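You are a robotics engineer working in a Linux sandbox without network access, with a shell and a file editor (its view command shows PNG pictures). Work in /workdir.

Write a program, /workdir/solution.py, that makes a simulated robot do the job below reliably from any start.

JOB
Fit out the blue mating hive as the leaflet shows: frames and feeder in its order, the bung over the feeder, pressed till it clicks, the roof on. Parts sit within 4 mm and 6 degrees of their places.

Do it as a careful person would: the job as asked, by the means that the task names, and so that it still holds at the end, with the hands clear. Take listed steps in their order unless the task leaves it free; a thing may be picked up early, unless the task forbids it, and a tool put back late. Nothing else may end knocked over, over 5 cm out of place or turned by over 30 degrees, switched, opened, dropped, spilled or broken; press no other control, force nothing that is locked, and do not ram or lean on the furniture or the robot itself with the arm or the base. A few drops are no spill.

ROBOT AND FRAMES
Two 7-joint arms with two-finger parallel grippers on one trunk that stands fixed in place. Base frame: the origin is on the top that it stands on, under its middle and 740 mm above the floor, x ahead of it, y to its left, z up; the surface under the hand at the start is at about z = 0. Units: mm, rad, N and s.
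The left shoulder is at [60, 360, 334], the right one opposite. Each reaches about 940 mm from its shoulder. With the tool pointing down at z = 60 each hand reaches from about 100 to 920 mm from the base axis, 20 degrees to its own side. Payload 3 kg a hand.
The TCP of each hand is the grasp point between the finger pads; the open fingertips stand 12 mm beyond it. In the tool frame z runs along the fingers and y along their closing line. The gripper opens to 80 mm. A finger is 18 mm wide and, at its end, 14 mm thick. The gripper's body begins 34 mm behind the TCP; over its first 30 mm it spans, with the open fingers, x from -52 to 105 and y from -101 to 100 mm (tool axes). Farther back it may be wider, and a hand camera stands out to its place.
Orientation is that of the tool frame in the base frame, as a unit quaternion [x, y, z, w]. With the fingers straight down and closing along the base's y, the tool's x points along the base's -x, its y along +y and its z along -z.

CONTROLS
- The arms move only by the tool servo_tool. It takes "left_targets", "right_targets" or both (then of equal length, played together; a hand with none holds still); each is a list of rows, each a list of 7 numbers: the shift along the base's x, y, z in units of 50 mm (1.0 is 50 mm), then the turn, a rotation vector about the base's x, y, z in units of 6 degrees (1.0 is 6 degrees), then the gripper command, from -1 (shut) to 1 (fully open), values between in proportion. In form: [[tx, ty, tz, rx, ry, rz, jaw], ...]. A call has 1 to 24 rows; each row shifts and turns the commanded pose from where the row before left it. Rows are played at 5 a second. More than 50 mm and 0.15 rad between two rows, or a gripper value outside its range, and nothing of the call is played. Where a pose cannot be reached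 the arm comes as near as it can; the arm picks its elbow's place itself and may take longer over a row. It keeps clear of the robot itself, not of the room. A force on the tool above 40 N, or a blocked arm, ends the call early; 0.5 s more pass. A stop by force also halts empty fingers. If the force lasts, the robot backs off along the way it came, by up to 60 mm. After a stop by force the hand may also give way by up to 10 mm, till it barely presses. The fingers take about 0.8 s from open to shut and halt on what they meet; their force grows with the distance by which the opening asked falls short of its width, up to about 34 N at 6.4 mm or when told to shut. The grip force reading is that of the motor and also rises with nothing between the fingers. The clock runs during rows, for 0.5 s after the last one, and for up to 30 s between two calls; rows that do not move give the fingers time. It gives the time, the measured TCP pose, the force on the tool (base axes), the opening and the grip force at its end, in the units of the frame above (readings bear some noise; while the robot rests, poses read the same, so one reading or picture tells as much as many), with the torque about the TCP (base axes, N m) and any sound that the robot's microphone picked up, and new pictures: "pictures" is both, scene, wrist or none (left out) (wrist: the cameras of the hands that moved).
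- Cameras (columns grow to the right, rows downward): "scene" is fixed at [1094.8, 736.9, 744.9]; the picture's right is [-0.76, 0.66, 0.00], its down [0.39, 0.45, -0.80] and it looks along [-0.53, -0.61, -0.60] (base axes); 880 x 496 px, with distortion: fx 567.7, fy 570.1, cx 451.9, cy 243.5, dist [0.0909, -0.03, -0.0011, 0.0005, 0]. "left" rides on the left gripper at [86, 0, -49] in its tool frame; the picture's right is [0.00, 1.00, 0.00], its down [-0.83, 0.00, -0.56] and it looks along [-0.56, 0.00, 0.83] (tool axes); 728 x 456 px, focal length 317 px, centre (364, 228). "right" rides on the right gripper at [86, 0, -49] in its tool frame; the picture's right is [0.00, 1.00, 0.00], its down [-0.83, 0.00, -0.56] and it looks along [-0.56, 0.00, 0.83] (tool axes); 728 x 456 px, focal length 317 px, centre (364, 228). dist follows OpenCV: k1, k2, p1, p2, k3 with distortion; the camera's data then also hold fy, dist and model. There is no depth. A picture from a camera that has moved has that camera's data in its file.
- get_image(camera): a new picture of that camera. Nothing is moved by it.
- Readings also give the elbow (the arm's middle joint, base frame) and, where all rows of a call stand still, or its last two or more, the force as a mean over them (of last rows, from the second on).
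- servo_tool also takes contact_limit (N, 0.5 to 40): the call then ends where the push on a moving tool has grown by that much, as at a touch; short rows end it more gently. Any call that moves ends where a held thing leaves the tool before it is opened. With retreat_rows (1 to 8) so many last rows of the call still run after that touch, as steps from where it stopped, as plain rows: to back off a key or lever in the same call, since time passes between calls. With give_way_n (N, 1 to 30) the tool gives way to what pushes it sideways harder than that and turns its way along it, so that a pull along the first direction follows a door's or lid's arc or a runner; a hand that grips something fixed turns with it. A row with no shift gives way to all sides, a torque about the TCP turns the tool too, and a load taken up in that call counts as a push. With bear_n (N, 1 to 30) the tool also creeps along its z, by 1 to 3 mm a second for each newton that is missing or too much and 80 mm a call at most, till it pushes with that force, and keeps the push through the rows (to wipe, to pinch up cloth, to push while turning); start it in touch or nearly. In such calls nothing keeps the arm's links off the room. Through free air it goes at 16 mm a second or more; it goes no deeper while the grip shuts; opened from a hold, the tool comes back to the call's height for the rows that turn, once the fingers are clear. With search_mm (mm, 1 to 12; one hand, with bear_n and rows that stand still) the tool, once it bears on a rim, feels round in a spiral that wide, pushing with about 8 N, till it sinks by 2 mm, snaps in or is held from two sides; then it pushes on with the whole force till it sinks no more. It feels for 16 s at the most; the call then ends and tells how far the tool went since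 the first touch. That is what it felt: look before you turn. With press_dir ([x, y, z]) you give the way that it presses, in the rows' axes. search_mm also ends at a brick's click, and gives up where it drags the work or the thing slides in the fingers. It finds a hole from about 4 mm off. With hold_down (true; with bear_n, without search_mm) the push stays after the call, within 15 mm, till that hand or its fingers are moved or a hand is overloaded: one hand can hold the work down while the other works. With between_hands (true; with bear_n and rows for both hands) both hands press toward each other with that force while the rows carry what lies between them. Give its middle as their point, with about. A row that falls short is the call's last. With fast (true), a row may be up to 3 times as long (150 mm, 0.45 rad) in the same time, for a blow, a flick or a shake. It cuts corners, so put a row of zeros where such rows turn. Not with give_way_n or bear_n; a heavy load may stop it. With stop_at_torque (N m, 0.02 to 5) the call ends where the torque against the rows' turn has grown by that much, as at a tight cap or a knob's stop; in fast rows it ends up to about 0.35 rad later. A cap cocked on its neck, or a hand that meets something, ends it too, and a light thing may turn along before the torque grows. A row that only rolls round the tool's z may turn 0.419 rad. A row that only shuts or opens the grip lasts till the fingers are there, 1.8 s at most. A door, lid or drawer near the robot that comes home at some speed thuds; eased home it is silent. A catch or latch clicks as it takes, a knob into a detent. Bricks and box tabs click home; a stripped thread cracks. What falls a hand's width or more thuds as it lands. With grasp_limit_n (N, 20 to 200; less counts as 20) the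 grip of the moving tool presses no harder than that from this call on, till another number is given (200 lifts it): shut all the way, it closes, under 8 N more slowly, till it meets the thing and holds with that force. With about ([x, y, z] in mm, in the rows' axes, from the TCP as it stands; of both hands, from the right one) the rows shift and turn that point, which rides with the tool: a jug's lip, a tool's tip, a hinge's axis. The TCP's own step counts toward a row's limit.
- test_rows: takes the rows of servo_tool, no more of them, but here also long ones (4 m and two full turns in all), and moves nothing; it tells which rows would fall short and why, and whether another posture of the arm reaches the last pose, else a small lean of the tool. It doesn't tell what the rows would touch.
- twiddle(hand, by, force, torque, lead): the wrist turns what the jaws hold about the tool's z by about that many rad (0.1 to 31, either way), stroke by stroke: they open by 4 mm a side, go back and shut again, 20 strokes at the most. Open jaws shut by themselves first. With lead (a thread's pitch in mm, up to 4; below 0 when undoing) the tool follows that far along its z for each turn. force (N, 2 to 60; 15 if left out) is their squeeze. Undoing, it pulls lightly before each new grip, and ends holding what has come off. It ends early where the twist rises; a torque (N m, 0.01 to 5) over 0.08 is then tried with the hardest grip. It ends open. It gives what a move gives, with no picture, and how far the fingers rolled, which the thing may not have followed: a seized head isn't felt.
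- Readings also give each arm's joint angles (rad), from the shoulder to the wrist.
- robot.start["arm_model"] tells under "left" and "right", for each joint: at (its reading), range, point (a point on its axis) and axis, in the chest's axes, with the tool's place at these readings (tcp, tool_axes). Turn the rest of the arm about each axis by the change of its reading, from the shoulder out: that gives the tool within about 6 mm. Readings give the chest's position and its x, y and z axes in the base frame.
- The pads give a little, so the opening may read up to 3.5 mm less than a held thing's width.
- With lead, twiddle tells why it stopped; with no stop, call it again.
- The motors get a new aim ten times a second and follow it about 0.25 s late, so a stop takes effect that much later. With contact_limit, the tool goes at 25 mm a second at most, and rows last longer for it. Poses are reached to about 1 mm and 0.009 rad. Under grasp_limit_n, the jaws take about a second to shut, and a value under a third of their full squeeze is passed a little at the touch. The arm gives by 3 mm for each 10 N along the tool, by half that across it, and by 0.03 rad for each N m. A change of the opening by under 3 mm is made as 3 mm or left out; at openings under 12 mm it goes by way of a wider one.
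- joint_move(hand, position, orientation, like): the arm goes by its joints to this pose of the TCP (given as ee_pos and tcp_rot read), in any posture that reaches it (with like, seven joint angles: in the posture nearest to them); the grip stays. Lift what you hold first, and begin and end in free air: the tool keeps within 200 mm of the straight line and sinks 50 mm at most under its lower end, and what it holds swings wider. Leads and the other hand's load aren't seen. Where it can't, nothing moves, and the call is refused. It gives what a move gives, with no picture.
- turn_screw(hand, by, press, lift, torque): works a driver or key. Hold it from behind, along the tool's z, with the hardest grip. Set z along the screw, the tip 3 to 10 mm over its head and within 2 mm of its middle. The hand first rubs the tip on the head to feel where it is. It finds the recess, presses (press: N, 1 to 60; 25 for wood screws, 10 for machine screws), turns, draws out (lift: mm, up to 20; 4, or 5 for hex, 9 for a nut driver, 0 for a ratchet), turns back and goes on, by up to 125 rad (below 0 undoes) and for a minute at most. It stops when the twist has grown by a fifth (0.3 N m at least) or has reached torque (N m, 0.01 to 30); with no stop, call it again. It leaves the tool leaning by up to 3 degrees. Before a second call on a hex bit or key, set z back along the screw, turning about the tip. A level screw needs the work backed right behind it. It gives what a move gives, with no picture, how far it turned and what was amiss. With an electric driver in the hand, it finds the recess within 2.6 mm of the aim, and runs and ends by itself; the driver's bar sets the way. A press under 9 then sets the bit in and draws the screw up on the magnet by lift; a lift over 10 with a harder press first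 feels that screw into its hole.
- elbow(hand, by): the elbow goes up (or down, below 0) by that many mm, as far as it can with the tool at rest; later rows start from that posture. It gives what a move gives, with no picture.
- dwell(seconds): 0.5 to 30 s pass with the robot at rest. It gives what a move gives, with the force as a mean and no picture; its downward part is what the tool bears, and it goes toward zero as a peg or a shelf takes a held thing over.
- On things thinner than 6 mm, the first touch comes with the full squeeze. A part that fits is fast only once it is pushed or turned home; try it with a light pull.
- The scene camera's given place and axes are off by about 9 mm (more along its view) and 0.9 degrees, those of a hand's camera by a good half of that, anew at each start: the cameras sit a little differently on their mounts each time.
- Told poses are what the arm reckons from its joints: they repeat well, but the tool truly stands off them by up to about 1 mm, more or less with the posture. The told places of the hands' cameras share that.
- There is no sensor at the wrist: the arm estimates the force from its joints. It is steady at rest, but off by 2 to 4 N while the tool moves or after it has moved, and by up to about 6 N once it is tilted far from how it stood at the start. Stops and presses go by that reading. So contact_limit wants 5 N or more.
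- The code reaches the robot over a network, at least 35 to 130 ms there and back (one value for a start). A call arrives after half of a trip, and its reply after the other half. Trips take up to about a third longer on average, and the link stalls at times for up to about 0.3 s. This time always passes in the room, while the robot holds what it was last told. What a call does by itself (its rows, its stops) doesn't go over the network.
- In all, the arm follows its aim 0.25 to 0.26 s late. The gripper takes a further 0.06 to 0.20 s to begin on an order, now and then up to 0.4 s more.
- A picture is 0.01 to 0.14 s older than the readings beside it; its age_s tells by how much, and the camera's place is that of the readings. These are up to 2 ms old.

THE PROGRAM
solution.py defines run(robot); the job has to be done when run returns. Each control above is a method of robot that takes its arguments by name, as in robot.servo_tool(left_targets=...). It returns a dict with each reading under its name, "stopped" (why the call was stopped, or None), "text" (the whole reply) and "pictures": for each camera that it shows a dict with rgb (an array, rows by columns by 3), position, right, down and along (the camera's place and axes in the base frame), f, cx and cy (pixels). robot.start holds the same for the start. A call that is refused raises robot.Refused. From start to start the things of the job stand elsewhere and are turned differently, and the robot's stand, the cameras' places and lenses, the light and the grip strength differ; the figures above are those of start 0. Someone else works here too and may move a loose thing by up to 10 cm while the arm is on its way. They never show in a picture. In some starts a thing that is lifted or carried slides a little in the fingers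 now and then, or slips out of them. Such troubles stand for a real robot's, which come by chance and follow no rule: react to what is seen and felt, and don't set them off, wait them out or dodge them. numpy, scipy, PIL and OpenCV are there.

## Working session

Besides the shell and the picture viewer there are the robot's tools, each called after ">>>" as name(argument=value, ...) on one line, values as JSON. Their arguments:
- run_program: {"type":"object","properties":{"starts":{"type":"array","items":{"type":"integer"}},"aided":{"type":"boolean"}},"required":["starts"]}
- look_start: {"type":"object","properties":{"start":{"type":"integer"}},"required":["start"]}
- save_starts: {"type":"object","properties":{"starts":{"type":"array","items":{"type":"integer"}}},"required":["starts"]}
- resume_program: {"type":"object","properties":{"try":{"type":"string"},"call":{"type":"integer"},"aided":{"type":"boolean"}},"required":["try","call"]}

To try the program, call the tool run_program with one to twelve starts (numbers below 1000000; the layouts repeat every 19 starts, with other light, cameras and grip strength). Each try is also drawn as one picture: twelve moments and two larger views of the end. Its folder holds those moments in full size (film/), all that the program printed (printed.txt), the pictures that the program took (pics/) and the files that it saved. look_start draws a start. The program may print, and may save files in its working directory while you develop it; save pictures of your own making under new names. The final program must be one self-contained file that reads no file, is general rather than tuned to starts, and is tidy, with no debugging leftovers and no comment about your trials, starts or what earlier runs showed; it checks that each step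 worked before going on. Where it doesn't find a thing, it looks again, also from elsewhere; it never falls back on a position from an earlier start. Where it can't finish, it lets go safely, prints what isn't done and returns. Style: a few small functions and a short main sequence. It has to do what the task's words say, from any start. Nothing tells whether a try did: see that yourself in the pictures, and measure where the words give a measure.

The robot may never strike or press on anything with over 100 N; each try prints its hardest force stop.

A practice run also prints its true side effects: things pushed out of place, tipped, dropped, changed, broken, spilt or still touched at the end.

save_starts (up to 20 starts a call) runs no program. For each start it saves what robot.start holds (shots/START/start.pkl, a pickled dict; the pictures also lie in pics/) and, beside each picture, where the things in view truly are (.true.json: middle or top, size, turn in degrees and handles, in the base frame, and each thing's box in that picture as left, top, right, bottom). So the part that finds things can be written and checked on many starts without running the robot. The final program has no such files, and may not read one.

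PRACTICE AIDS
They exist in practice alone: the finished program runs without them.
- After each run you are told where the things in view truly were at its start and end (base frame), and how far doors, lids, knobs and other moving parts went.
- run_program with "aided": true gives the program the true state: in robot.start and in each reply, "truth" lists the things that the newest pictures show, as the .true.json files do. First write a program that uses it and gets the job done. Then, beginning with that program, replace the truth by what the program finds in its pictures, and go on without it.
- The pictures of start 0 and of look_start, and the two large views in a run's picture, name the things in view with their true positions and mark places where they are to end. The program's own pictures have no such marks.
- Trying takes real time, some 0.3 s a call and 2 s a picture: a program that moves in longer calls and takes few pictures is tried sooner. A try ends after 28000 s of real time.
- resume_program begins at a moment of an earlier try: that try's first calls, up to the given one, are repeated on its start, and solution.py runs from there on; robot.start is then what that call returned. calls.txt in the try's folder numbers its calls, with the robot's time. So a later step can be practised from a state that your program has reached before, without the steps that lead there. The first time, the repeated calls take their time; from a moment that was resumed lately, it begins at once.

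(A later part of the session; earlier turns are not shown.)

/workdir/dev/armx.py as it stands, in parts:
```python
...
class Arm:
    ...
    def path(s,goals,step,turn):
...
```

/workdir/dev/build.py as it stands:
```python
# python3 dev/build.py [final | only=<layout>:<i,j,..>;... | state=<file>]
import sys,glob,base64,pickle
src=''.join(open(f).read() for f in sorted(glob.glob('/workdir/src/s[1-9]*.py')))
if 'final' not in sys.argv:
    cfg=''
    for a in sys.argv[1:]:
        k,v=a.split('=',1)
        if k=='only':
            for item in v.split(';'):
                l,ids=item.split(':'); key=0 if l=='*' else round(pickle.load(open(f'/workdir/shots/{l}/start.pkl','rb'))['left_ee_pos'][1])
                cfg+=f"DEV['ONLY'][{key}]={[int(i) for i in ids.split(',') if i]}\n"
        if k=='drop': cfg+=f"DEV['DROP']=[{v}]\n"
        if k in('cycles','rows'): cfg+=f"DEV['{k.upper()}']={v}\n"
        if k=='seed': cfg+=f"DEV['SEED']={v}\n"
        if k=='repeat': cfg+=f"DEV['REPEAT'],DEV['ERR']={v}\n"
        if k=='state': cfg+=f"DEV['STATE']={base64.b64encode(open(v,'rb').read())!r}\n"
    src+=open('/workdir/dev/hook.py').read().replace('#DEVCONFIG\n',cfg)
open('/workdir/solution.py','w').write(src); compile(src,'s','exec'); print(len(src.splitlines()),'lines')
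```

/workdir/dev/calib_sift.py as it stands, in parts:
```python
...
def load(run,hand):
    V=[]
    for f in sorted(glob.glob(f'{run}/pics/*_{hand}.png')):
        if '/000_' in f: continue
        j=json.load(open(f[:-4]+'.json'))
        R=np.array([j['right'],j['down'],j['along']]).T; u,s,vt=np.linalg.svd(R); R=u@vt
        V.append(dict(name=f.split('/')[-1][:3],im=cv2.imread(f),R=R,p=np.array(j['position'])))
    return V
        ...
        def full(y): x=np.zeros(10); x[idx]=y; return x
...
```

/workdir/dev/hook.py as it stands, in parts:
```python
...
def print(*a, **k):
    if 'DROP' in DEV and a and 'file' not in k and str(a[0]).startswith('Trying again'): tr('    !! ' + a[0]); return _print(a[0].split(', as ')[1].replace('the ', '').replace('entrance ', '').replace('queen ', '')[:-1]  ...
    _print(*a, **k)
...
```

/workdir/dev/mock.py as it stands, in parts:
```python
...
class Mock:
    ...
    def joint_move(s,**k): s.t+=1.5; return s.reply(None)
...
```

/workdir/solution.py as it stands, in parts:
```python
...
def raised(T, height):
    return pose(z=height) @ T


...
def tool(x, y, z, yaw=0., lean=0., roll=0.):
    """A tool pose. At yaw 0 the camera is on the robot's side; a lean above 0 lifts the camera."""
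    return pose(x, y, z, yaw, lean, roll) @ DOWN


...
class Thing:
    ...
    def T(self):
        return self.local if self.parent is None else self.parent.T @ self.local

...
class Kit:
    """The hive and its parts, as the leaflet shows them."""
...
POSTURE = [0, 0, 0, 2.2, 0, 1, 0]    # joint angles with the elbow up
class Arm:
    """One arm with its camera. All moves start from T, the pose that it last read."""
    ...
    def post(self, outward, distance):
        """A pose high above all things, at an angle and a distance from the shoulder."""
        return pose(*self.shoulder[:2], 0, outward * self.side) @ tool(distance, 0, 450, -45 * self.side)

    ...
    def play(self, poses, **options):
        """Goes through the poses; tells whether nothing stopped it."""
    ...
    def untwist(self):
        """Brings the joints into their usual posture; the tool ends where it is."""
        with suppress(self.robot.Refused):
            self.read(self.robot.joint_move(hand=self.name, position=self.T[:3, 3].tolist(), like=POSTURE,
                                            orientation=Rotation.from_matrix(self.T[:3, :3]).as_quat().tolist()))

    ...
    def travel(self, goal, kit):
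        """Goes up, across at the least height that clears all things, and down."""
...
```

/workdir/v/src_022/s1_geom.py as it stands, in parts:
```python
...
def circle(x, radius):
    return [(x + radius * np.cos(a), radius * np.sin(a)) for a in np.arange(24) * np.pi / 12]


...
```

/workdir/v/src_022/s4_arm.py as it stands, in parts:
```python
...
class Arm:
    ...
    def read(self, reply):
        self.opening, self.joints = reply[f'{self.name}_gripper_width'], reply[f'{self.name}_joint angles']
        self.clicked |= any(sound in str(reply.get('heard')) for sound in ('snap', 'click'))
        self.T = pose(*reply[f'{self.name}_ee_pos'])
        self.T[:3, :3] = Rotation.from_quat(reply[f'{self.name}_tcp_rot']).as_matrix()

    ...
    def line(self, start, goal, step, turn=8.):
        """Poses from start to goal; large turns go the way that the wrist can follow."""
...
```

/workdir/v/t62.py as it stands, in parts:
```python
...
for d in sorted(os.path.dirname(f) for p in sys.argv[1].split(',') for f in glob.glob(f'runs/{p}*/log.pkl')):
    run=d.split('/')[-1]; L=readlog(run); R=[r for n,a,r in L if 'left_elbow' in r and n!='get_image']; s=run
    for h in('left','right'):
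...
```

```bash
cd /workdir; grep -c "leant" runs/02[0-2]_start*/trace.txt | grep -v ":0"; grep -h "leant" runs/02[0-2]_start*/trace.txt | cut -c1-90,150-400; cat > v/t77.py <<'EOF'
exec(open('dev/dv.py').read())
run,h,a,b=sys.argv[1],sys.argv[2],int(sys.argv[3]),int(sys.argv[4])
f=open(f'runs/{run}/log.pkl','rb'); n=0
while True:
    try: name,args,r=pickle.load(f)
    except EOFError: break
    if a<=n<=b and (n==0 or args.get(h+'_targets') or args.get('hand')==h): print(n,name[:5],np.round(r[h+'_ee_pos']),np.round(r[h+'_joint angles'],2),np.round(r[h+'_elbow']),'BLOCK' if r['stopped'] else '')
    n+=1
EOF
python3 v/t77.py 022_start106 right 0 110; python3 -c "
import pickle;d=pickle.load(open('shots/11/start.pkl','rb'));print([j['range'] for j in d['arm_model']['right']['joints']] if 'joints' in d['arm_model']['right'] else d['arm_model']['right'])"
```

```text
runs/020_start87/trace.txt:1
runs/021_start93/trace.txt:1
runs/021_start95/trace.txt:1
runs/022_start106/trace.txt:3
runs/022_start129/trace.txt:1
#263 t540 park>travel r16 {'fast': True} [ 319.9 -602.3  448.8    1.9   -0.1   -0.0] F [-1ng, up to 5 N': ''}
#279 t621 park>travel r16 {'fast': True} [ 319.4 -601.9  450.1    1.7   -0.5   -0.0] F [-0ng, up to 4 N': ''}
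#38 t130 take>send>park>travel r19 {'fast': True} [ 319.0 -601.9  450.0    1.6   -0.1   -0n something, up to 9 N': ''}
#70 t189 take>send>travel r12 {'fast': True} [ 552.5 -407.0  449.6   36.8    0.4    0.5] Fht hand): the arm was blocked; the commanded pose is now the measured one', 'the right upper arm leant on something, up to 14 N': ''}
#79 t214 track_down>look_again>look_down>send>travel r12 {'fast': True} [ 561.8 -399.6  44ed': 'stopped in row 10 (right hand): the arm was blocked; the commanded pose is now the measured one', 'the right upper arm leant on something, up to 13 N': ''}
#88 t238 track_down>look_again>look_down>send>travel r12 {'fast': True} [ 610.2 -359.9  45t upper arm leant on something, up to 8 N': ''}
#73 t205 clear_front>shift>take>send>travel r18 {'fast': True} [302.3 241.5 188.1  57.9  -leant on something, up to 8 N': ''}
0 start [560.  -4. 304.] [ 0.54  0.22  0.09  1.86 -0.02  1.06  0.63] [ 184. -277.  625.] 
1 servo [ 520. -232.  454.] [ 0.28  0.08 -0.07  1.61  0.12  1.95  0.23] [ 166. -335.  642.] 
6 servo [300.  13. 314.] [ 0.57 -0.31  0.41  2.43  0.15  1.01  0.82] [  21. -346.  658.] 
8 servo [397.  26. 335.] [ 0.62  0.1   0.35  1.91 -0.3   1.5  -0.58] [ 133. -273.  640.] 
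10 servo [508.  28. 306.] [ 0.42  0.2   0.29  1.87  0.    1.15 -2.49] [ 179. -280.  628.] 
12 servo [ 320. -602.  450.] [-0.56 -0.65 -0.15  2.37 -0.09  1.42 -0.7 ] [ -54. -303.  635.] 
22 servo [ 563. -360.  450.] [-0.18 -0.19  0.16  1.98  0.03  1.35 -0.81] [  81. -350.  660.] 
23 joint [ 564. -360.  451.] [ 0.61 -0.23 -0.55  1.98 -0.13  1.35 -0.68] [  83. -397.  658.] 
24 servo [ 558. -290.  275.] [ 0.56  0.27 -0.48  1.85  0.15  1.57  0.01] [ 212. -310.  619.] 
26 servo [ 319. -602.  450.] [ 0.22 -0.9  -0.66  2.35 -0.5   1.57 -0.26] [-131. -454.  582.] 
38 servo [ 609. -359.  450.] [ 0.79 -0.06 -0.76  1.81 -0.04  1.37 -0.75] [ 129. -371.  653.] 
39 joint [ 609. -359.  450.] [ 0.79 -0.06 -0.76  1.81 -0.04  1.37 -0.75] [ 129. -371.  653.] 
40 servo [ 668. -322.  275.] [ 0.52  0.71 -0.68  1.29  0.36  1.81 -0.17] [ 306. -279.  533.] 
42 servo [ 498. -352.  275.] [ 0.84  0.09 -0.84  2.1   0.05  1.5  -0.03] [ 161. -339.  644.] 
44 servo [ 320. -602.  451.] [ 0.4  -1.01 -0.73  2.33 -0.61  1.66 -0.15] [-136. -502.  553.] 
70 servo [ 552. -407.  450.] [ 1.07 -0.42 -0.98  1.98 -0.35  1.42 -0.45] [  79. -469.  641.] BLOCK
71 servo [ 319. -603.  450.] [ 0.4  -1.01 -0.74  2.33 -0.61  1.67 -0.15] [-135. -502.  555.] 
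79 servo [ 562. -400.  450.] [ 1.09 -0.38 -1.    1.96 -0.32  1.41 -0.48] [  87. -460.  644.] BLOCK
80 servo [ 319. -602.  450.] [ 0.39 -1.01 -0.73  2.33 -0.61  1.67 -0.15] [-136. -501.  554.] 
88 servo [ 610. -360.  450.] [ 1.3  -0.14 -1.23  1.81 -0.13  1.38 -0.68] [ 131. -396.  651.] 
89 joint [ 610. -360.  451.] [ 0.7  -0.06 -0.68  1.82 -0.04  1.37 -0.75] [ 129. -370.  653.] 
90 servo [ 660. -156.  275.] [ 0.56  0.73 -0.44  1.17  0.37  1.83  0.14] [ 303. -248.  521.] 
92 servo [654. -78.  90.] [ 0.32  0.68  0.07  1.72  0.39  0.83 -1.99] [ 308. -272.  527.] 
94 servo [655. -79.  64.] [ 0.3   0.74  0.08  1.7   0.39  0.8  -2.03] [ 319. -271.  512.] 
95 servo [654. -78.  28.] [ 0.3   0.81  0.09  1.68  0.4   0.75 -2.04] [ 331. -268.  492.] 
96 servo [654. -78.  28.] [ 0.31  0.81  0.09  1.69  0.39  0.74 -2.03] [ 330. -267.  493.] 
97 servo [654. -78.  52.] [ 0.3   0.76  0.09  1.7   0.39  0.77 -2.02] [ 322. -270.  507.] 
98 servo [669.  18.  38.] [ 0.4   1.16  0.2   0.97 -0.02  1.33 -2.64] [ 350. -219.  387.] 
100 servo [646.  17.  39.] [ 0.42  1.05  0.17  1.17  0.01  1.23 -2.64] [ 341. -219.  422.] 
102 servo [642.  17.  38.] [ 0.42  1.03  0.17  1.2   0.01  1.21 -2.64] [ 340. -219.  426.] 
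103 servo [628.  19.  39.] [ 0.42  0.99  0.18  1.28  0.01  1.17 -2.63] [ 336. -220.  440.] 
104 servo [535.  16.  39.] [ 0.42  0.76  0.23  1.74  0.02  0.94 -2.58] [ 304. -230.  508.] 
105 servo [518.  16.  39.] [ 0.44  0.72  0.22  1.8   0.05  0.91 -2.58] [ 296. -228.  517.] 
106 servo [518.  16.  39.] [ 0.44  0.72  0.22  1.8   0.05  0.91 -2.58] [ 296. -228.  517.] 
107 servo [551.  15.  39.] [ 0.43  0.79  0.21  1.66  0.04  0.99 -2.6 ] [ 310. -228.  498.] 
108 servo [551.  15.  39.] [ 0.42  0.8   0.21  1.66  0.04  1.   -2.61] [ 311. -229.  497.] 
109 servo [532.  16.  40.] [ 0.43  0.75  0.22  1.74  0.04  0.95 -2.58] [ 303. -230.  509.] 
110 servo [540.  15.  40.] [ 0.42  0.77  0.22  1.7   0.04  0.97 -2.58] [ 306. -229.  504.] 
{'at': [0.47386, -0.00489, 0.08517, 2.08061, 0.00017, 1.06622, 0.55903], 'range': [[-2.86234, 2.86234], [-1.72788, 1.72788], [-2.86234, 2.86234], [0.10472, 3.03687], [-2.86234, 2.86234], [-0.57596, 3.12414], [-3.64774, 2.07694]], 'point': [[60.0, -360.0, 0.0], [60.0, -360.0, 0.0], [58.6, -360.7, 316.0], [128.6, -316.9, 316.4], [447.4, -117.6, 202.8], [447.4, -117.6, 202.8], [521.9, -71.0, 95.8]], 'axis': [[0.0, 0.0, 1.0], [-0.4563, 0.8898, 0.0], [-0.0043, -0.0022, 1.0], [-0.5304, 0.8478, -0.0004], [0.7421, 0.464, -0.4838], [-0.5303, 0.8478, -0.0002], [-0.0003, -0.0004, -1.0]], 'slides': [False, False, False, False, False, False, False], 'tcp': [521.9, -71.0, -4.2], 'tool_axes': [[-1.0, 0.0001, 0.0003], [0.0001, 1.0, -0.0004], [-0.0003, -0.0004, -1.0]]}
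```

```bash
cd /workdir; cat > v/t78.py <<'EOF'
exec(open('dev/dv.py').read())
for run in sorted(glob.glob('runs/0*_start*')):
    if not os.path.exists(run+'/log.pkl'): continue
    f=open(run+'/log.pkl','rb'); n=0; prev=None
    while True:
        try: name,args,r=pickle.load(f)
        except EOFError: break
        for k in r:
            if 'leant' in k and prev and int(run[5:8])>=19:
                h='left' if 'left' in k else 'right'
                print(run[5:],int(run.split('start')[1])%19,n,k[4:].replace('leant on something, up to','')); 
                for q in (prev,r): print('     ',np.round(q[h+'_ee_pos']),np.round(q[h+'_joint angles'],2),np.round(q[h+'_elbow']))
        if 'left_elbow' in r: prev=r
        n+=1
EOF
python3 v/t78.py; grep -h -o "hive leaflet middle [^;]*" -r runs/*/printed.txt | sort | uniq -c | head; python3 - <<'EOF'
import json,glob
for f in glob.glob('/workdir/shots/*/pics/*.true.json'):
    for t in json.load(open(f))['things']:
        if 'leaflet' in t['name']: print(f[15:],t)
EOF
```

```text
020_start87 11 263 right upper arm  5 N
      [393.  13. 289.] [ 0.95 -0.09 -0.1   2.29 -0.02  0.94 -0.74] [  98. -321.  656.]
      [ 320. -602.  449.] [ 0.14 -0.86 -0.62  2.35 -0.46  1.54 -0.32] [-126. -436.  592.]
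021_start93 17 279 right upper arm  4 N
      [382. -20. 288.] [ 0.96 -0.18 -0.15  2.39 -0.03  0.93 -0.8 ] [  83. -348.  660.]
      [ 319. -602.  450.] [ 0.13 -0.85 -0.61  2.35 -0.45  1.54 -0.32] [-126. -432.  593.]
021_start95 0 38 right upper arm  9 N
      [612.  33.  96.] [ 0.89  0.69 -0.32  1.78  0.7   0.66 -1.48] [ 245. -174.  529.]
      [ 319. -602.  450.] [ 0.15 -0.86 -0.62  2.35 -0.46  1.55 -0.3 ] [-127. -437.  591.]
022_start106 11 70 right upper arm  14 N
      [ 320. -602.  450.] [ 0.39 -1.01 -0.73  2.33 -0.61  1.66 -0.15] [-136. -501.  554.]
      [ 552. -407.  450.] [ 1.07 -0.42 -0.98  1.98 -0.35  1.42 -0.45] [  79. -469.  641.]
022_start106 11 79 right upper arm  13 N
      [ 320. -602.  450.] [ 0.39 -1.01 -0.73  2.33 -0.61  1.66 -0.15] [-135. -501.  555.]
      [ 562. -400.  450.] [ 1.09 -0.38 -1.    1.96 -0.32  1.41 -0.48] [  87. -460.  644.]
022_start106 11 88 right upper arm  8 N
      [ 319. -602.  450.] [ 0.39 -1.01 -0.73  2.33 -0.61  1.67 -0.15] [-135. -501.  555.]
      [ 610. -360.  450.] [ 1.3  -0.14 -1.23  1.81 -0.13  1.38 -0.68] [ 131. -396.  651.]
022_start129 15 73 right upper arm  8 N
      [ 611. -360.  450.] [ 0.61 -0.05 -0.6   1.81 -0.04  1.37 -0.76] [ 130. -368.  653.]
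      [302. 242. 188.] [ 1.16  0.46  0.03  1.81 -0.02  0.87  0.19] [ 143. -163.  581.]
6/pics/000_scene.true.json {'name': 'hive leaflet', 'centre': [219.0, -68.0, 133.0], 'size': [420.0, 193.0, 265.0], 'yaw': 88.0, 'tilt': 0, 'foot_top_z': [0.0, 265.0], 'box': [380, 81, 534, 199]}
6/pics/000_right.true.json {'name': 'hive leaflet', 'centre': [219.0, -68.0, 133.0], 'size': [420.0, 193.0, 265.0], 'yaw': 88.0, 'tilt': 0, 'foot_top_z': [0.0, 265.0]}
6/pics/000_left.true.json {'name': 'hive leaflet', 'centre': [219.0, -68.0, 133.0], 'size': [420.0, 193.0, 265.0], 'yaw': 88.0, 'tilt': 0, 'foot_top_z': [0.0, 265.0]}
14/pics/000_scene.true.json {'name': 'hive leaflet', 'centre': [219.0, -86.0, 133.0], 'size': [420.0, 193.0, 265.0], 'yaw': 91.0, 'tilt': 0, 'foot_top_z': [0.0, 265.0], 'box': [389, 49, 541, 203]}
14/pics/000_right.true.json {'name': 'hive leaflet', 'centre': [219.0, -86.0, 133.0], 'size': [420.0, 193.0, 265.0], 'yaw': 91.0, 'tilt': 0, 'foot_top_z': [0.0, 265.0]}
14/pics/000_left.true.json {'name': 'hive leaflet', 'centre': [219.0, -86.0, 133.0], 'size': [420.0, 193.0, 265.0], 'yaw': 91.0, 'tilt': 0, 'foot_top_z': [0.0, 265.0]}
12/pics/000_scene.true.json {'name': 'hive leaflet', 'centre': [215.0, -85.0, 133.0], 'size': [420.0, 193.0, 265.0], 'yaw': 89.0, 'tilt': 0, 'foot_top_z': [0.0, 265.0], 'box': [163, 139, 383, 345]}
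12/pics/000_right.true.json {'name': 'hive leaflet', 'centre': [215.0, -85.0, 133.0], 'size': [420.0, 193.0, 265.0], 'yaw': 89.0, 'tilt': 0, 'foot_top_z': [0.0, 265.0]}
12/pics/000_left.true.json {'name': 'hive leaflet', 'centre': [215.0, -85.0, 133.0], 'size': [420.0, 193.0, 265.0], 'yaw': 89.0, 'tilt': 0, 'foot_top_z': [0.0, 265.0], 'box': [0, 16, 14, 45]}
```

```bash
cd /workdir; ls runs/022_start129/film runs/022_start106/film | tr '\n' ' '; python3 - <<'EOF'
import cv2,glob,numpy as np
a=cv2.imread('runs/022_start106/pics/000_scene.png'); b=cv2.imread('runs/022_start129/pics/000_scene.png')
c=cv2.imread(sorted(glob.glob('runs/021_start93/film/*'))[-1]); d=cv2.imread(sorted(glob.glob('runs/021_start95/film/*'))[-1])
cv2.imwrite('v/a.png',np.vstack([np.hstack([cv2.resize(x,(700,395)) for x in (a,b)]),np.hstack([cv2.resize(x[20:380],(700,395)) for x in (c,d)])]))
EOF
```

```text
runs/022_start106/film: 00_0s.png 01_32s.png 02_64s.png 03_94s.png 04_130s.png 05_164s.png 06_224s.png 07_295s.png 08_367s.png 09_453s.png 10_562s.png 11_684s.png  runs/022_start129/film: 00_0s.png 01_29s.png 02_55s.png 03_103s.png 04_146s.png 05_196s.png 06_258s.png 07_326s.png 08_438s.png 09_542s.png 10_673s.png 11_878s.png 
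```

View /workdir/v/a.png

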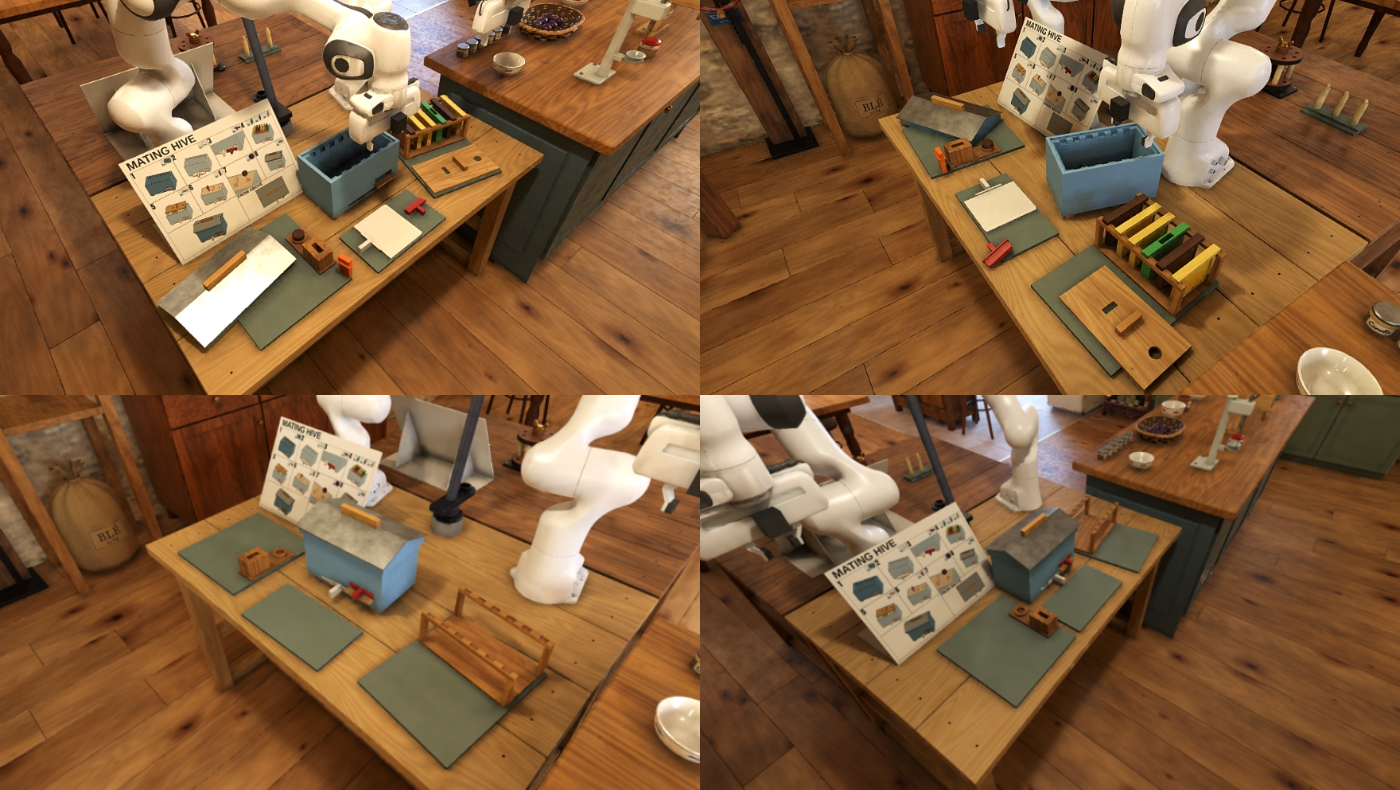

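```bash
cd /workdir; cat > v/t79.py <<'EOF'
exec(open('dev/dv.py').read())
ims=[]
for group in ((0,2,11,16,17),(1,3,4,5,6,7,8,9,10,12,13,14,15,18)):
  im=np.full((560,620,3),255,np.uint8); px=lambda j:(int(260+j[0]*150),int(280-j[1]*180))
  for a in np.arange(-1.5,2.1,.5): cv2.line(im,px((a,-2)),px((a,2)),(220,220,220)); cv2.putText(im,str(a),(px((a,0))[0],555),0,.4,(0,0,0))
  for a in np.arange(-1.5,1.6,.5): cv2.line(im,px((-3,a)),px((3,a)),(220,220,220)); cv2.putText(im,str(a),(0,px((0,a))[1]),0,.4,(0,0,0))
  bad=[]
  for run in sorted(glob.glob('runs/0*_start*')):
    if not os.path.exists(run+'/log.pkl') or int(run.split('start')[1])%19 not in group or int(run[5:8])<10: continue
    f=open(run+'/log.pkl','rb'); prev=None
    while True:
        try: name,args,r=pickle.load(f)
        except EOFError: break
        if 'right_elbow' not in r: continue
        j=r['right_joint angles']
        if prev is not None:
            if any('right upper arm leant' in k for k in r): bad.append((prev,j))
            else: cv2.line(im,px(prev),px(j),(200,160,90),1,cv2.LINE_AA); cv2.circle(im,px(j),2,(120,60,0),-1)
        prev=j
  for a,b in bad: cv2.arrowedLine(im,px(a),px(b),(0,0,255),1,cv2.LINE_AA,tipLength=.04)
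  ims.append(im)
cv2.imwrite('v/a.png',np.hstack(ims))
EOF
python3 v/t79.py
```

```text
(no output)
```

View /workdir/v/a.png

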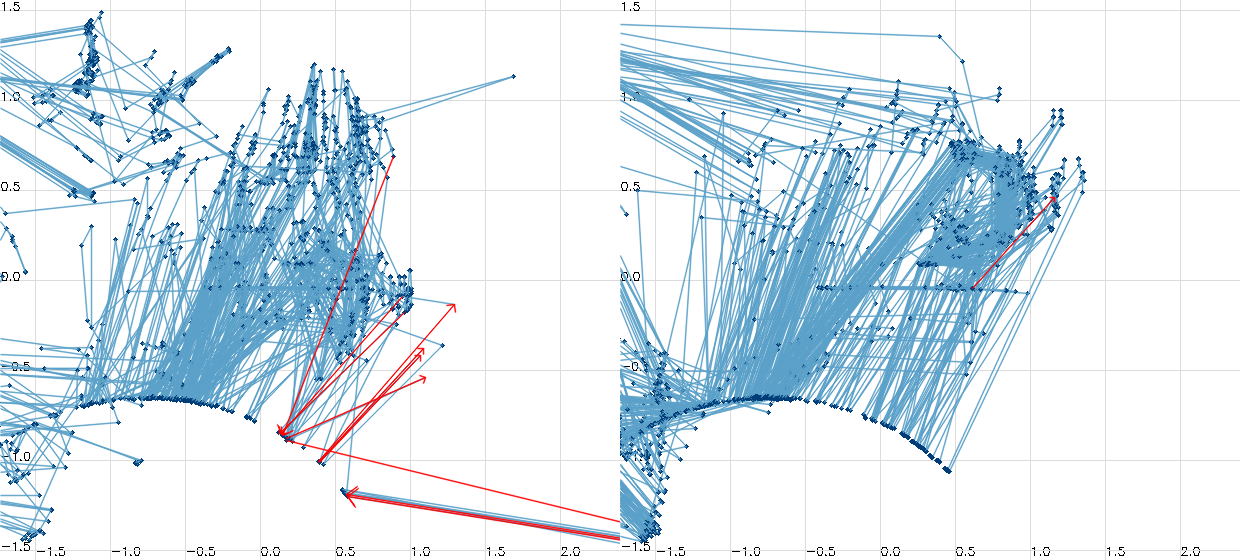

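```bash
cd /workdir; cat > v/t80.py <<'EOF'
exec(open('dev/dv.py').read())
rows={'left':[],'right':[]}
for run in sorted(glob.glob('runs/02*_start*')):
    f=open(run+'/log.pkl','rb'); prev=None; first=None
    while True:
        try: name,args,r=pickle.load(f)
        except EOFError: break
        if 'right_elbow' not in r: continue
        first=first or r
        if name=='joint_move':
            h=args['hand']; rows[h].append([args['position'][0]-60,*np.array(prev[h+'_joint angles'])[[0,1,2]],*np.array(r[h+'_joint angles'])[[0,1,2]],r['time_s']-prev['time_s'],*np.array(first[h+'_joint angles'])[[0,2]]])
        prev=r
for h in rows:
    R=np.array(rows[h]); R=R[np.argsort(R[:,0])]; print(h,len(R)); print(R[::len(R)//22])
EOF
python3 v/t80.py; grep -l "'elbow'\|elbow(" runs/*/solution.py | head -3; grep -h -m2 elbow runs/*/calls.txt | head -5
```

```text
left 90
[[399.1    1.01  -0.75  -0.74   0.58  -0.58  -0.45   1.6   -0.37  -0.06]
 [399.5   -0.38  -0.53   0.3    0.58  -0.58  -0.45   2.3   -0.22   0.02]
 [399.7    1.12  -0.83  -0.79   0.58  -0.57  -0.46   1.7   -0.54  -0.02]
 [399.8   -0.03  -0.5    0.02   0.58  -0.57  -0.45   1.9   -0.32  -0.01]
 [399.9    0.57  -0.57  -0.45   0.55  -0.56  -0.43   0.9   -0.32  -0.01]
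 [400.     0.56  -0.57  -0.43   0.56  -0.57  -0.44   0.8    0.07  -0.36]
 [400.     0.01  -0.5   -0.01   0.58  -0.57  -0.46   1.8   -0.19   0.01]
 [400.2   -0.05  -0.51   0.04   0.57  -0.58  -0.45   1.9   -0.34  -0.  ]
 [400.2   -0.19  -0.52   0.15   0.58  -0.58  -0.45   2.    -0.55  -0.03]
 [400.4    0.94  -0.72  -0.7    0.58  -0.57  -0.45   1.3   -0.32  -0.01]
 [400.5    0.36  -0.53  -0.29   0.58  -0.58  -0.46   1.2    0.01  -0.28]
 [400.7    0.79  -0.65  -0.6    0.58  -0.58  -0.45   1.2   -0.35  -0.03]
 [400.9    0.52  -0.56  -0.41   0.58  -0.57  -0.46   0.9    0.11  -0.37]
 [422.     0.08  -0.44  -0.06   0.59  -0.51  -0.48   1.6   -0.17  -0.02]
 [440.4    0.06  -0.38  -0.05   0.6   -0.44  -0.49   1.7   -0.19   0.01]
 [498.5    0.81  -0.28  -0.72   0.61  -0.24  -0.55   1.    -0.17  -0.02]
 [534.1    0.7   -0.12  -0.67   0.7   -0.12  -0.67   0.8   -0.17  -0.02]
 [547.4    0.42  -0.05  -0.41   0.42  -0.05  -0.41   1.    -0.19  -0.04]
 [549.8   -2.16   0.08   2.2    0.56  -0.05  -0.55   5.4   -0.14  -0.09]
 [550.1    0.58  -0.05  -0.56   0.58  -0.05  -0.56   0.8    0.13  -0.01]
 [550.1    0.32  -0.04  -0.31   0.62  -0.05  -0.6    1.3   -0.04  -0.01]
 [550.3   -2.23   0.06   2.26   0.46  -0.04  -0.45   5.6   -0.34  -0.  ]
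 [550.6    0.49  -0.04  -0.48   0.49  -0.04  -0.48   0.8   -0.39  -0.06]]
right 65
[[416.4   -0.37  -0.48   0.3    0.57  -0.52  -0.46   2.4    0.69   0.1 ]
 [447.2    0.71  -0.45  -0.59   0.62  -0.42  -0.52   0.9    0.53   0.08]
 [468.2   -0.45  -0.32   0.39   0.61  -0.35  -0.53   2.5    0.54   0.08]
 [481.    -0.11  -0.26   0.1    0.61  -0.3   -0.53   1.9    0.53   0.08]
 [486.4    0.04  -0.24  -0.04   0.61  -0.28  -0.54   1.7    0.47   0.09]
 [495.8   -0.04  -0.21   0.04   0.6   -0.25  -0.53   1.9    0.53   0.08]
 [503.1   -0.18  -0.19   0.16   0.61  -0.23  -0.55   2.     0.54   0.09]
 [509.4    0.    -0.17   0.     0.61  -0.2   -0.55   1.8    0.52   0.07]
 [513.9   -0.84  -0.22   0.76   0.6   -0.18  -0.55   3.2    0.33   0.38]
 [536.     0.07  -0.09  -0.06   0.6   -0.1   -0.57   1.6    0.47   0.09]
 [549.2   -0.33  -0.05   0.33   0.46  -0.05  -0.44   2.4    0.52   0.07]
 [549.3    0.79  -0.06  -0.76   0.79  -0.06  -0.76   1.1    0.54   0.09]
 [549.5   -0.35  -0.04   0.34   0.46  -0.04  -0.45   2.4    0.59   0.08]
 [549.7   -0.39  -0.05   0.38   0.52  -0.05  -0.51   2.4    0.56   0.08]
 [549.7    0.45  -0.04  -0.44   0.45  -0.04  -0.44   1.     0.68   0.09]
 [549.7    0.01  -0.04  -0.01   0.43  -0.05  -0.42   1.7    0.55   0.09]
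 [549.8    0.36  -0.04  -0.35   0.36  -0.04  -0.35   1.1    0.52   0.07]
 [549.8    0.52  -0.05  -0.51   0.52  -0.05  -0.51   0.9    0.68   0.09]
 [549.8   -0.12  -0.04   0.12   0.59  -0.05  -0.58   2.     0.55   0.09]
 [549.9    0.47  -0.05  -0.46   0.47  -0.05  -0.46   0.9    0.61   0.08]
 [550.1    0.91  -0.06  -0.88   0.68  -0.05  -0.66   1.3    0.68   0.09]
 [550.2   -0.3   -0.04   0.3    0.48  -0.05  -0.47   2.3    0.65   0.08]
 [550.2    0.67  -0.05  -0.65   0.67  -0.05  -0.65   0.8    0.65   0.09]
 [550.2    1.29  -0.14  -1.23   0.7   -0.06  -0.68   1.9    0.54   0.09]
 [550.3   -0.16  -0.04   0.15   0.55  -0.04  -0.54   2.     0.44   0.09]
 [550.3    0.84  -0.06  -0.81   0.63  -0.05  -0.61   1.2    0.71   0.09]
 [550.4    0.84  -0.06  -0.82   0.61  -0.04  -0.59   1.2    0.54   0.08]
 [550.4   -0.07  -0.04   0.07   0.61  -0.05  -0.59   2.     0.44   0.09]
 [550.4    0.75  -0.05  -0.73   0.75  -0.05  -0.73   0.8    0.24   0.08]
 [550.6   -0.41  -0.04   0.41   0.56  -0.05  -0.54   2.5    0.52   0.07]
 [550.8    0.3   -0.04  -0.29   0.61  -0.05  -0.6    1.2    0.65   0.09]
 [551.1    0.02  -0.04  -0.01   0.45  -0.04  -0.44   1.8    0.65   0.09]
 [551.3   -0.13  -0.04   0.13   0.52  -0.04  -0.51   2.     0.52   0.07]]
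runs/019_start72/solution.py
22 59.4 s elbow
```

```bash
cd /workdir; ls -d runs/019*; cat runs/019_start72/printed.txt | cut -c1-220 | head -40; tail -40 runs/019_start72/solution.py
```

```text
runs/019_start72
start t33.4 [ 320. -599.  431.] [ 2. -0.  0.] [-2.4  1.3  2.3  2.3 -0.8  1.9  0.1] [-120. -598.  467.] None []
jm t39.1 [ 320. -600.  429.] [ 2.  0. -0.] [-0.5 -0.7 -0.2  2.4 -0.1  1.4 -0.7] [ -64. -311.  632.] None []
down 30 t40.3 [ 320. -600.  400.] [2. 0. 0.] [-0.5 -0.7 -0.2  2.5 -0.1  1.3 -0.7] [ -64. -312.  633.] None []
across t45.0 [235. 255. 316.] [23. -0. -0.] [-0.8 -0.7  1.8  1.7  0.7  1.3  0.5] [ -30. -142.  560.] None []
jm t49.1 [ 320. -600.  430.] [ 2. -0.  0.] [-0.5 -0.7 -0.2  2.4 -0.1  1.4 -0.7] [ -66. -313.  632.] None []
across t53.9 [236. 255. 315.] [23.  0.  0.] [-0.8 -0.8  1.8  1.7  0.8  1.3  0.4] [ -37. -138.  553.] None []
home t58.5 [ 320. -600.  429.] [2. 0. 0.] [-0.5 -0.7 -0.2  2.4 -0.1  1.4 -0.6] [ -68. -316.  631.] None []
elbow t59.4 [ 320. -600.  429.] [ 2.  0. -0.] [-0.5 -0.7 -0.2  2.4 -0.1  1.4 -0.6] [ -68. -316.  631.] None ['right hand out of reach, approached as far as the arm can: row 1']
jm t60.8 [ 480. -499.  430.] [0. 0. 0.] [-0.3 -0.4 -0.   2.2  0.   1.3 -0.3] [  25. -348.  658.] None []
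jm t62.2 [ 320. -600.  430.] [ 2. -0.  0.] [-0.5 -0.7 -0.2  2.4 -0.1  1.4 -0.7] [ -64. -312.  632.] None []
        load = [apply(part.local @ pose(z=-z), np.r_[part.shape.points, part.shape.corners])
                for z in (0, .7 * part.droop)] if part else []
        points = np.vstack([HAND.points, finger_points(self.opening), *load])
        sweep = [self.T, *self.line(self.T, goal, 18, 6)]

        def over(poses, height):
            return [raised(T, max(0, height - T[2, 3])) for T in poses]

        def clear(height):
            swept = np.vstack([np.r_[apply(T, points), self.wrist(T)] for T in over(sweep, height)])
            return swept[:, 2].min() > 22 and kit.room(swept, part) > 16

        step, turn = (45, 8) if part else (60, 14)
        across = over([self.T, *self.line(self.T, goal, step, turn)], bisect(range(500), False, key=clear))
        self.follow([*self.line(self.T, across[0], step), *across, across[-1], *self.line(across[-1], goal, 35)],
                    fast=not part)


def finger_points(opening):
    return np.vstack([apply(pose(yaw=turn) @ pose(y=opening / 2), FINGERTIP.points) for turn in (0, 180)])

def run(robot):
    robot.start['pictures'] = {h: dict(position=[0, 0, 0], right=[1, 0, 0], down=[0, 1, 0], along=[0, 0, 1]) for h in ('left', 'right')}
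    R, L = Arm(robot, 'right'), Arm(robot, 'left'); kit = Kit()
    def show(a, what):
        r = a.reply; print(what, 't%.1f' % r['time_s'], np.round(a.T[:3, 3]), np.round(tool_angles(a.T)), np.round(r[a.name + '_joint angles'], 1), np.round(r[a.name + '_elbow']), r['stopped'], [x[:160] for x in r['text'].splitlines() if not x.startswith(('left', 'right_', 'right j', 'chest', 'time_s', 'truth'))][:3])
    def jm(a, T, like):
        try: a.read(robot.joint_move(hand=a.name, position=T[:3, 3].tolist(), orientation=Rotation.from_matrix(T[:3, :3]).as_quat().tolist(), like=like)); show(a, 'jm')
        except robot.Refused as e: print('refused', e)
    like = [0, 0, 0, 2.2, 0, 1, 0]
    home = lambda a: tool(320, 600 * a.side, 430, a.easy_yaw((320, 600 * a.side)))
    show(R, 'start'); jm(R, home(R), like)
    R.move(raised(R.T, -30)); show(R, 'down 30')
    R.travel(tool(236, 255, 316, 23), kit); show(R, 'across')
    jm(R, home(R), like)
    R.travel(tool(236, 255, 316, 23), kit); show(R, 'across')
    R.travel(home(R), kit); show(R, 'home')
    R.read(robot.elbow(hand='right', by=200)); show(R, 'elbow')
    jm(R, tool(480, -500, 430, 0), like)
    jm(R, home(R), like)
```

```bash
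cd /workdir; python3 dev/build.py final; cat >> solution.py <<'EOF'


def run(robot):
    R, L = Arm(robot, 'right'), Arm(robot, 'left'); kit = Kit(); last = {}; _read = Arm.read
    def read(self, reply):
        _read(self, reply); last['r'] = reply
        for k in reply:
            if 'leant' in k: print('   LEAN', k, np.round(self.joints[:3], 2))
    Arm.read = read
    def show(a, what): print(what, np.round(a.T[:3, 3]).astype(int), np.round(a.joints[:3], 2))
    def jm(a, like):
        a.read(robot.joint_move(hand=a.name, position=a.T[:3, 3].tolist(), orientation=Rotation.from_matrix(a.T[:3, :3]).as_quat().tolist(), like=like))
    def go(a, T, what):
        try: a.travel(T, kit)
        except Setback as e: print('   ', e)
        show(a, what)
    def rowwise(a, T):
        out = []
        for P in a.line(a.T, T, 60, 14): a.play([P], fast=True); out.append('%.2f,%.2f' % tuple(a.joints[:2]))
        print('  path', ' '.join(out))
    go(L, L.home, 'L home')
    if robot.start['right_ee_pos'][1] < 60:
        for out, r in ((6, 480), (12, 480), (18, 480), (25, 480), (12, 540), (18, 540)):
            go(R, R.post(out, r), f'post {out} {r}'); jm(R, POSTURE); show(R, '    jm')
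        go(R, R.post(0, 480), 'post 0'); jm(R, [-.5, -.3, .4, 2.2, 0, 1, 0]); show(R, '    jm like -')
        for k in range(2):
            go(R, R.post(0, 500), 'post'); R.untwist(); go(R, tool(393, 13, 400, 0), 'hive'); go(R, tool(393, 13, 289, 0), 'hive')
            if k: go(R, R.post(18, 540), 'way')
            else: rowwise(R, R.post(18, 540))
            R.untwist(); show(R, '   jm'); go(R, R.home, 'home')
        go(R, R.post(0, 500), 'post'); go(R, R.home, 'home')
        for out, r in ((0, 480), (12, 480), (18, 540)):
            go(L, L.post(out, r), f'L post {out} {r}'); jm(L, POSTURE); show(L, '    jm')
    else:
        for k in range(3):
            go(R, R.post(0, 550), 'post'); R.untwist(); show(R, '   jm')
            if k == 0: rowwise(R, tool(302, 242, 230, 58))
            if k == 1: go(R, tool(302, 242, 230, 58), 'hive')
            if k == 2: go(R, R.post(-45, 560), 'way'); R.untwist(); show(R, '   jm'); go(R, tool(302, 242, 230, 58), 'hive')
            go(R, raised(R.T, 150), 'up')
EOF
python3 -c "
import pickle
for l in (11,15): print(pickle.load(open(f'shots/{l}/start.pkl','rb'))['right_ee_pos'])"
```

```text
1378 lines
[521.9, -71.0, 329.9]
[544.7, 12.3, 324.7]
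```

```bash
cd /workdir; sed -i "s/if robot.start\['right_ee_pos'\]\[1\] < 60:/if robot.start['right_ee_pos'][1] < -30 or robot.start['right_ee_pos'][0] > 550:/" solution.py; tail -5 solution.py | cut -c1-100
```

```text
            go(R, R.post(0, 550), 'post'); R.untwist(); show(R, '   jm')
            if k == 0: rowwise(R, tool(302, 242, 230, 58))
            if k == 1: go(R, tool(302, 242, 230, 58), 'hive')
            if k == 2: go(R, R.post(-45, 560), 'way'); R.untwist(); show(R, '   jm'); go(R, tool(302
            go(R, raised(R.T, 150), 'up')
```

>>> run_program(starts=[11,15], aided=true)

```text
start 11: the program ran to its end; ended at 77 s after 46 calls; force stops 0; side effects: none; picture: runs/023_start11/film.png
truly, at the start (base frame, mm): hive body middle [404.0, 12.0, 79.0], turned 91.0 degrees; floor slide middle [615.0, -55.0, 21.0], turned 1.0 degrees; entrance block middle [617.0, 89.0, 20.0], turned 91.0 degrees; yellow wax frame middle [391.0, 339.0, 69.0], turned 75.0 degrees; brown comb frame middle [371.0, 262.0, 69.0], turned 75.0 degrees; brown comb frame middle [412.0, 417.0, 69.0], turned 75.0 degrees; yellow wax frame middle [422.0, 455.0, 69.0], turned 75.0 degrees; yellow wax frame middle [381.0, 300.0, 69.0], turned 75.0 degrees; frame feeder middle [402.0, 378.0, 69.0], turned 75.0 degrees; crown board middle [571.0, 313.0, 24.0], turned 75.0 degrees; queen cage middle [644.0, -215.0, 46.0], turned -75.0 degrees; hive roof middle [474.0, -453.0, 49.0], turned -78.0 degrees; cork bung middle [473.0, -242.0, 32.0], turned 91.0 degrees; front hive board middle [614.0, -9.0, 5.0], turned 91.0 degrees; right hive board middle [484.0, 336.0, 54.0], turned 75.0 degrees; stone dish middle [420.0, 750.0, 146.0], turned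 166.0 degrees
truly, at the end (base frame, mm): hive body middle [404.0, 12.0, 79.0], turned 91.0 degrees; floor slide middle [615.0, -55.0, 21.0], turned 1.0 degrees; entrance block middle [617.0, 89.0, 20.0], turned 91.0 degrees; yellow wax frame middle [391.0, 339.0, 69.0], turned 75.0 degrees; brown comb frame middle [371.0, 262.0, 69.0], turned 75.0 degrees; brown comb frame middle [412.0, 417.0, 69.0], turned 75.0 degrees; yellow wax frame middle [422.0, 455.0, 69.0], turned 75.0 degrees; yellow wax frame middle [381.0, 300.0, 69.0], turned 75.0 degrees; frame feeder middle [402.0, 378.0, 69.0], turned 75.0 degrees; crown board middle [571.0, 313.0, 24.0], turned 75.0 degrees; queen cage middle [644.0, -215.0, 46.0], turned -75.0 degrees; hive roof middle [474.0, -453.0, 49.0], turned -78.0 degrees; cork bung middle [473.0, -242.0, 32.0], turned 91.0 degrees; stone dish middle [420.0, 750.0, 146.0], turned 166.0 degrees
L home [319 602 450] [-0.34 -0.69 -0.31]
post 6 480 [ 537 -411  450] [ 0.24 -0.27 -0.3 ]
    jm [ 537 -411  450] [ 0.57 -0.32 -0.58]
post 12 480 [ 529 -460  450] [ 0.51 -0.33 -0.62]
    jm [ 529 -460  450] [ 0.51 -0.33 -0.62]
post 18 480 [ 516 -509  450] [ 0.45 -0.34 -0.66]
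    jm [ 516 -509  450] [ 0.41 -0.33 -0.63]
post 25 480 [ 495 -563  450] [ 0.34 -0.34 -0.67]
    jm [ 495 -563  450] [ 0.29 -0.33 -0.63]
post 12 540 [ 588 -472  450] [ 0.4  -0.09 -0.59]
    jm [ 588 -472  450] [ 0.4  -0.09 -0.59]
post 18 540 [ 574 -527  450] [ 0.35 -0.09 -0.63]
    jm [ 574 -527  450] [ 0.35 -0.09 -0.63]
post 0 [ 539 -360  450] [ 0.47 -0.28 -0.41]
    jm like - [ 539 -360  450] [ 0.29 -0.27 -0.26]
post [ 560 -360  450] [ 0.29 -0.2  -0.26]
hive [393  14 400] [ 0.74 -0.19  0.09]
hive [393  13 289] [ 0.73 -0.09  0.11]
  path 0.77,-0.19 0.71,-0.27 0.66,-0.33 0.61,-0.37 0.56,-0.39 0.56,-0.38 0.52,-0.35 0.49,-0.30 0.47,-0.21 0.43,-0.10
   jm [ 573 -526  450] [ 0.43 -0.1  -0.71]
home [ 320 -603  450] [ 0.06 -0.81 -0.58]
post [ 560 -360  450] [ 0.54 -0.23 -0.48]
hive [393  14 400] [ 0.78 -0.18  0.06]
hive [393  12 289] [ 0.76 -0.09  0.08]
way [ 572 -527  450] [ 0.44 -0.1  -0.72]
   jm [ 572 -527  450] [ 0.44 -0.1  -0.72]
home [ 320 -603  450] [ 0.07 -0.82 -0.58]
post [ 560 -359  450] [ 0.52 -0.22 -0.47]
home [ 319 -603  450] [ 0.07 -0.82 -0.58]
L post 0 480 [540 361 450] [ 0.06 -0.26 -0.05]
    jm [541 361 450] [ 0.61 -0.3  -0.53]
L post 12 480 [529 460 450] [ 0.49 -0.32 -0.61]
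    jm [529 460 450] [ 0.49 -0.32 -0.61]
L post 18 540 [573 527 450] [ 0.46 -0.1  -0.74]
    jm [573 527 450] [ 0.46 -0.1  -0.74]

start 15: the program ran to its end; ended at 44 s after 26 calls; force stops 0; side effects: none; picture: runs/023_start15/film.png
truly, at the start (base frame, mm): hive body middle [320.0, 279.0, 79.0], turned -18.0 degrees; floor slide middle [588.0, 171.0, 21.0], turned -1.0 degrees; entrance block middle [675.0, 328.0, 19.0], turned 7.0 degrees; yellow wax frame middle [387.0, 541.0, 69.0], turned 94.0 degrees; brown comb frame middle [393.0, 461.0, 69.0], turned 94.0 degrees; brown comb frame middle [382.0, 621.0, 69.0], turned 94.0 degrees; yellow wax frame middle [379.0, 661.0, 69.0], turned 94.0 degrees; yellow wax frame middle [390.0, 501.0, 69.0], turned 94.0 degrees; frame feeder middle [384.0, 581.0, 69.0], turned 94.0 degrees; crown board middle [544.0, 636.0, 24.0], turned 94.0 degrees; queen cage middle [651.0, -33.0, 46.0], turned 175.0 degrees; hive roof middle [525.0, -257.0, 49.0], turned -61.0 degrees; cork bung middle [499.0, -45.0, 32.0], turned 87.0 degrees; right hive board middle [476.0, 568.0, 54.0], turned 94.0 degrees; left hive board middle [533.0, -155.0, 33.0], turned 87.0 degrees; front hive board middle [588.0, 217.0, 5.0], turned 89.0 degrees
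truly, at the end (base frame, mm): hive body middle [320.0, 279.0, 79.0], turned -18.0 degrees; floor slide middle [588.0, 171.0, 21.0], turned -1.0 degrees; entrance block middle [675.0, 328.0, 19.0], turned 7.0 degrees; yellow wax frame middle [387.0, 541.0, 69.0], turned 94.0 degrees; brown comb frame middle [393.0, 461.0, 69.0], turned 94.0 degrees; brown comb frame middle [382.0, 621.0, 69.0], turned 94.0 degrees; yellow wax frame middle [379.0, 661.0, 69.0], turned 94.0 degrees; yellow wax frame middle [390.0, 501.0, 69.0], turned 94.0 degrees; frame feeder middle [384.0, 581.0, 69.0], turned 94.0 degrees; crown board middle [544.0, 636.0, 24.0], turned 94.0 degrees; queen cage middle [651.0, -33.0, 46.0], turned 175.0 degrees; hive roof middle [525.0, -257.0, 49.0], turned -61.0 degrees; cork bung middle [499.0, -45.0, 32.0], turned 87.0 degrees
L home [319 602 450] [-0.48 -0.67 -0.2 ]
post [ 610 -360  451] [ 0.22 -0.04 -0.22]
   jm [ 610 -360  451] [ 0.58 -0.05 -0.56]
  path 0.61,-0.13 0.65,-0.18 0.68,-0.21 0.72,-0.21 0.76,-0.19 0.80,-0.16 0.84,-0.09 0.88,-0.03 0.93,0.07 1.06,0.17 1.10,0.28 1.14,0.40
up [302 242 380] [1.12 0.28 0.08]
post [ 610 -359  450] [ 0.57 -0.05 -0.56]
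   jm [ 610 -359  450] [ 0.57 -0.05 -0.56]
hive [301 242 231] [1.15 0.4  0.04]
up [302 241 381] [1.13 0.28 0.06]
post [ 610 -359  450] [ 0.59 -0.05 -0.57]
   jm [ 610 -359  450] [ 0.59 -0.05 -0.57]
way [455  36 450] [ 0.9  -0.01 -0.11]
   jm [455  36 450] [ 0.9  -0.01 -0.11]
hive [301 242 230] [1.04 0.41 0.16]
up [302 242 381] [1.03 0.29 0.19]
```

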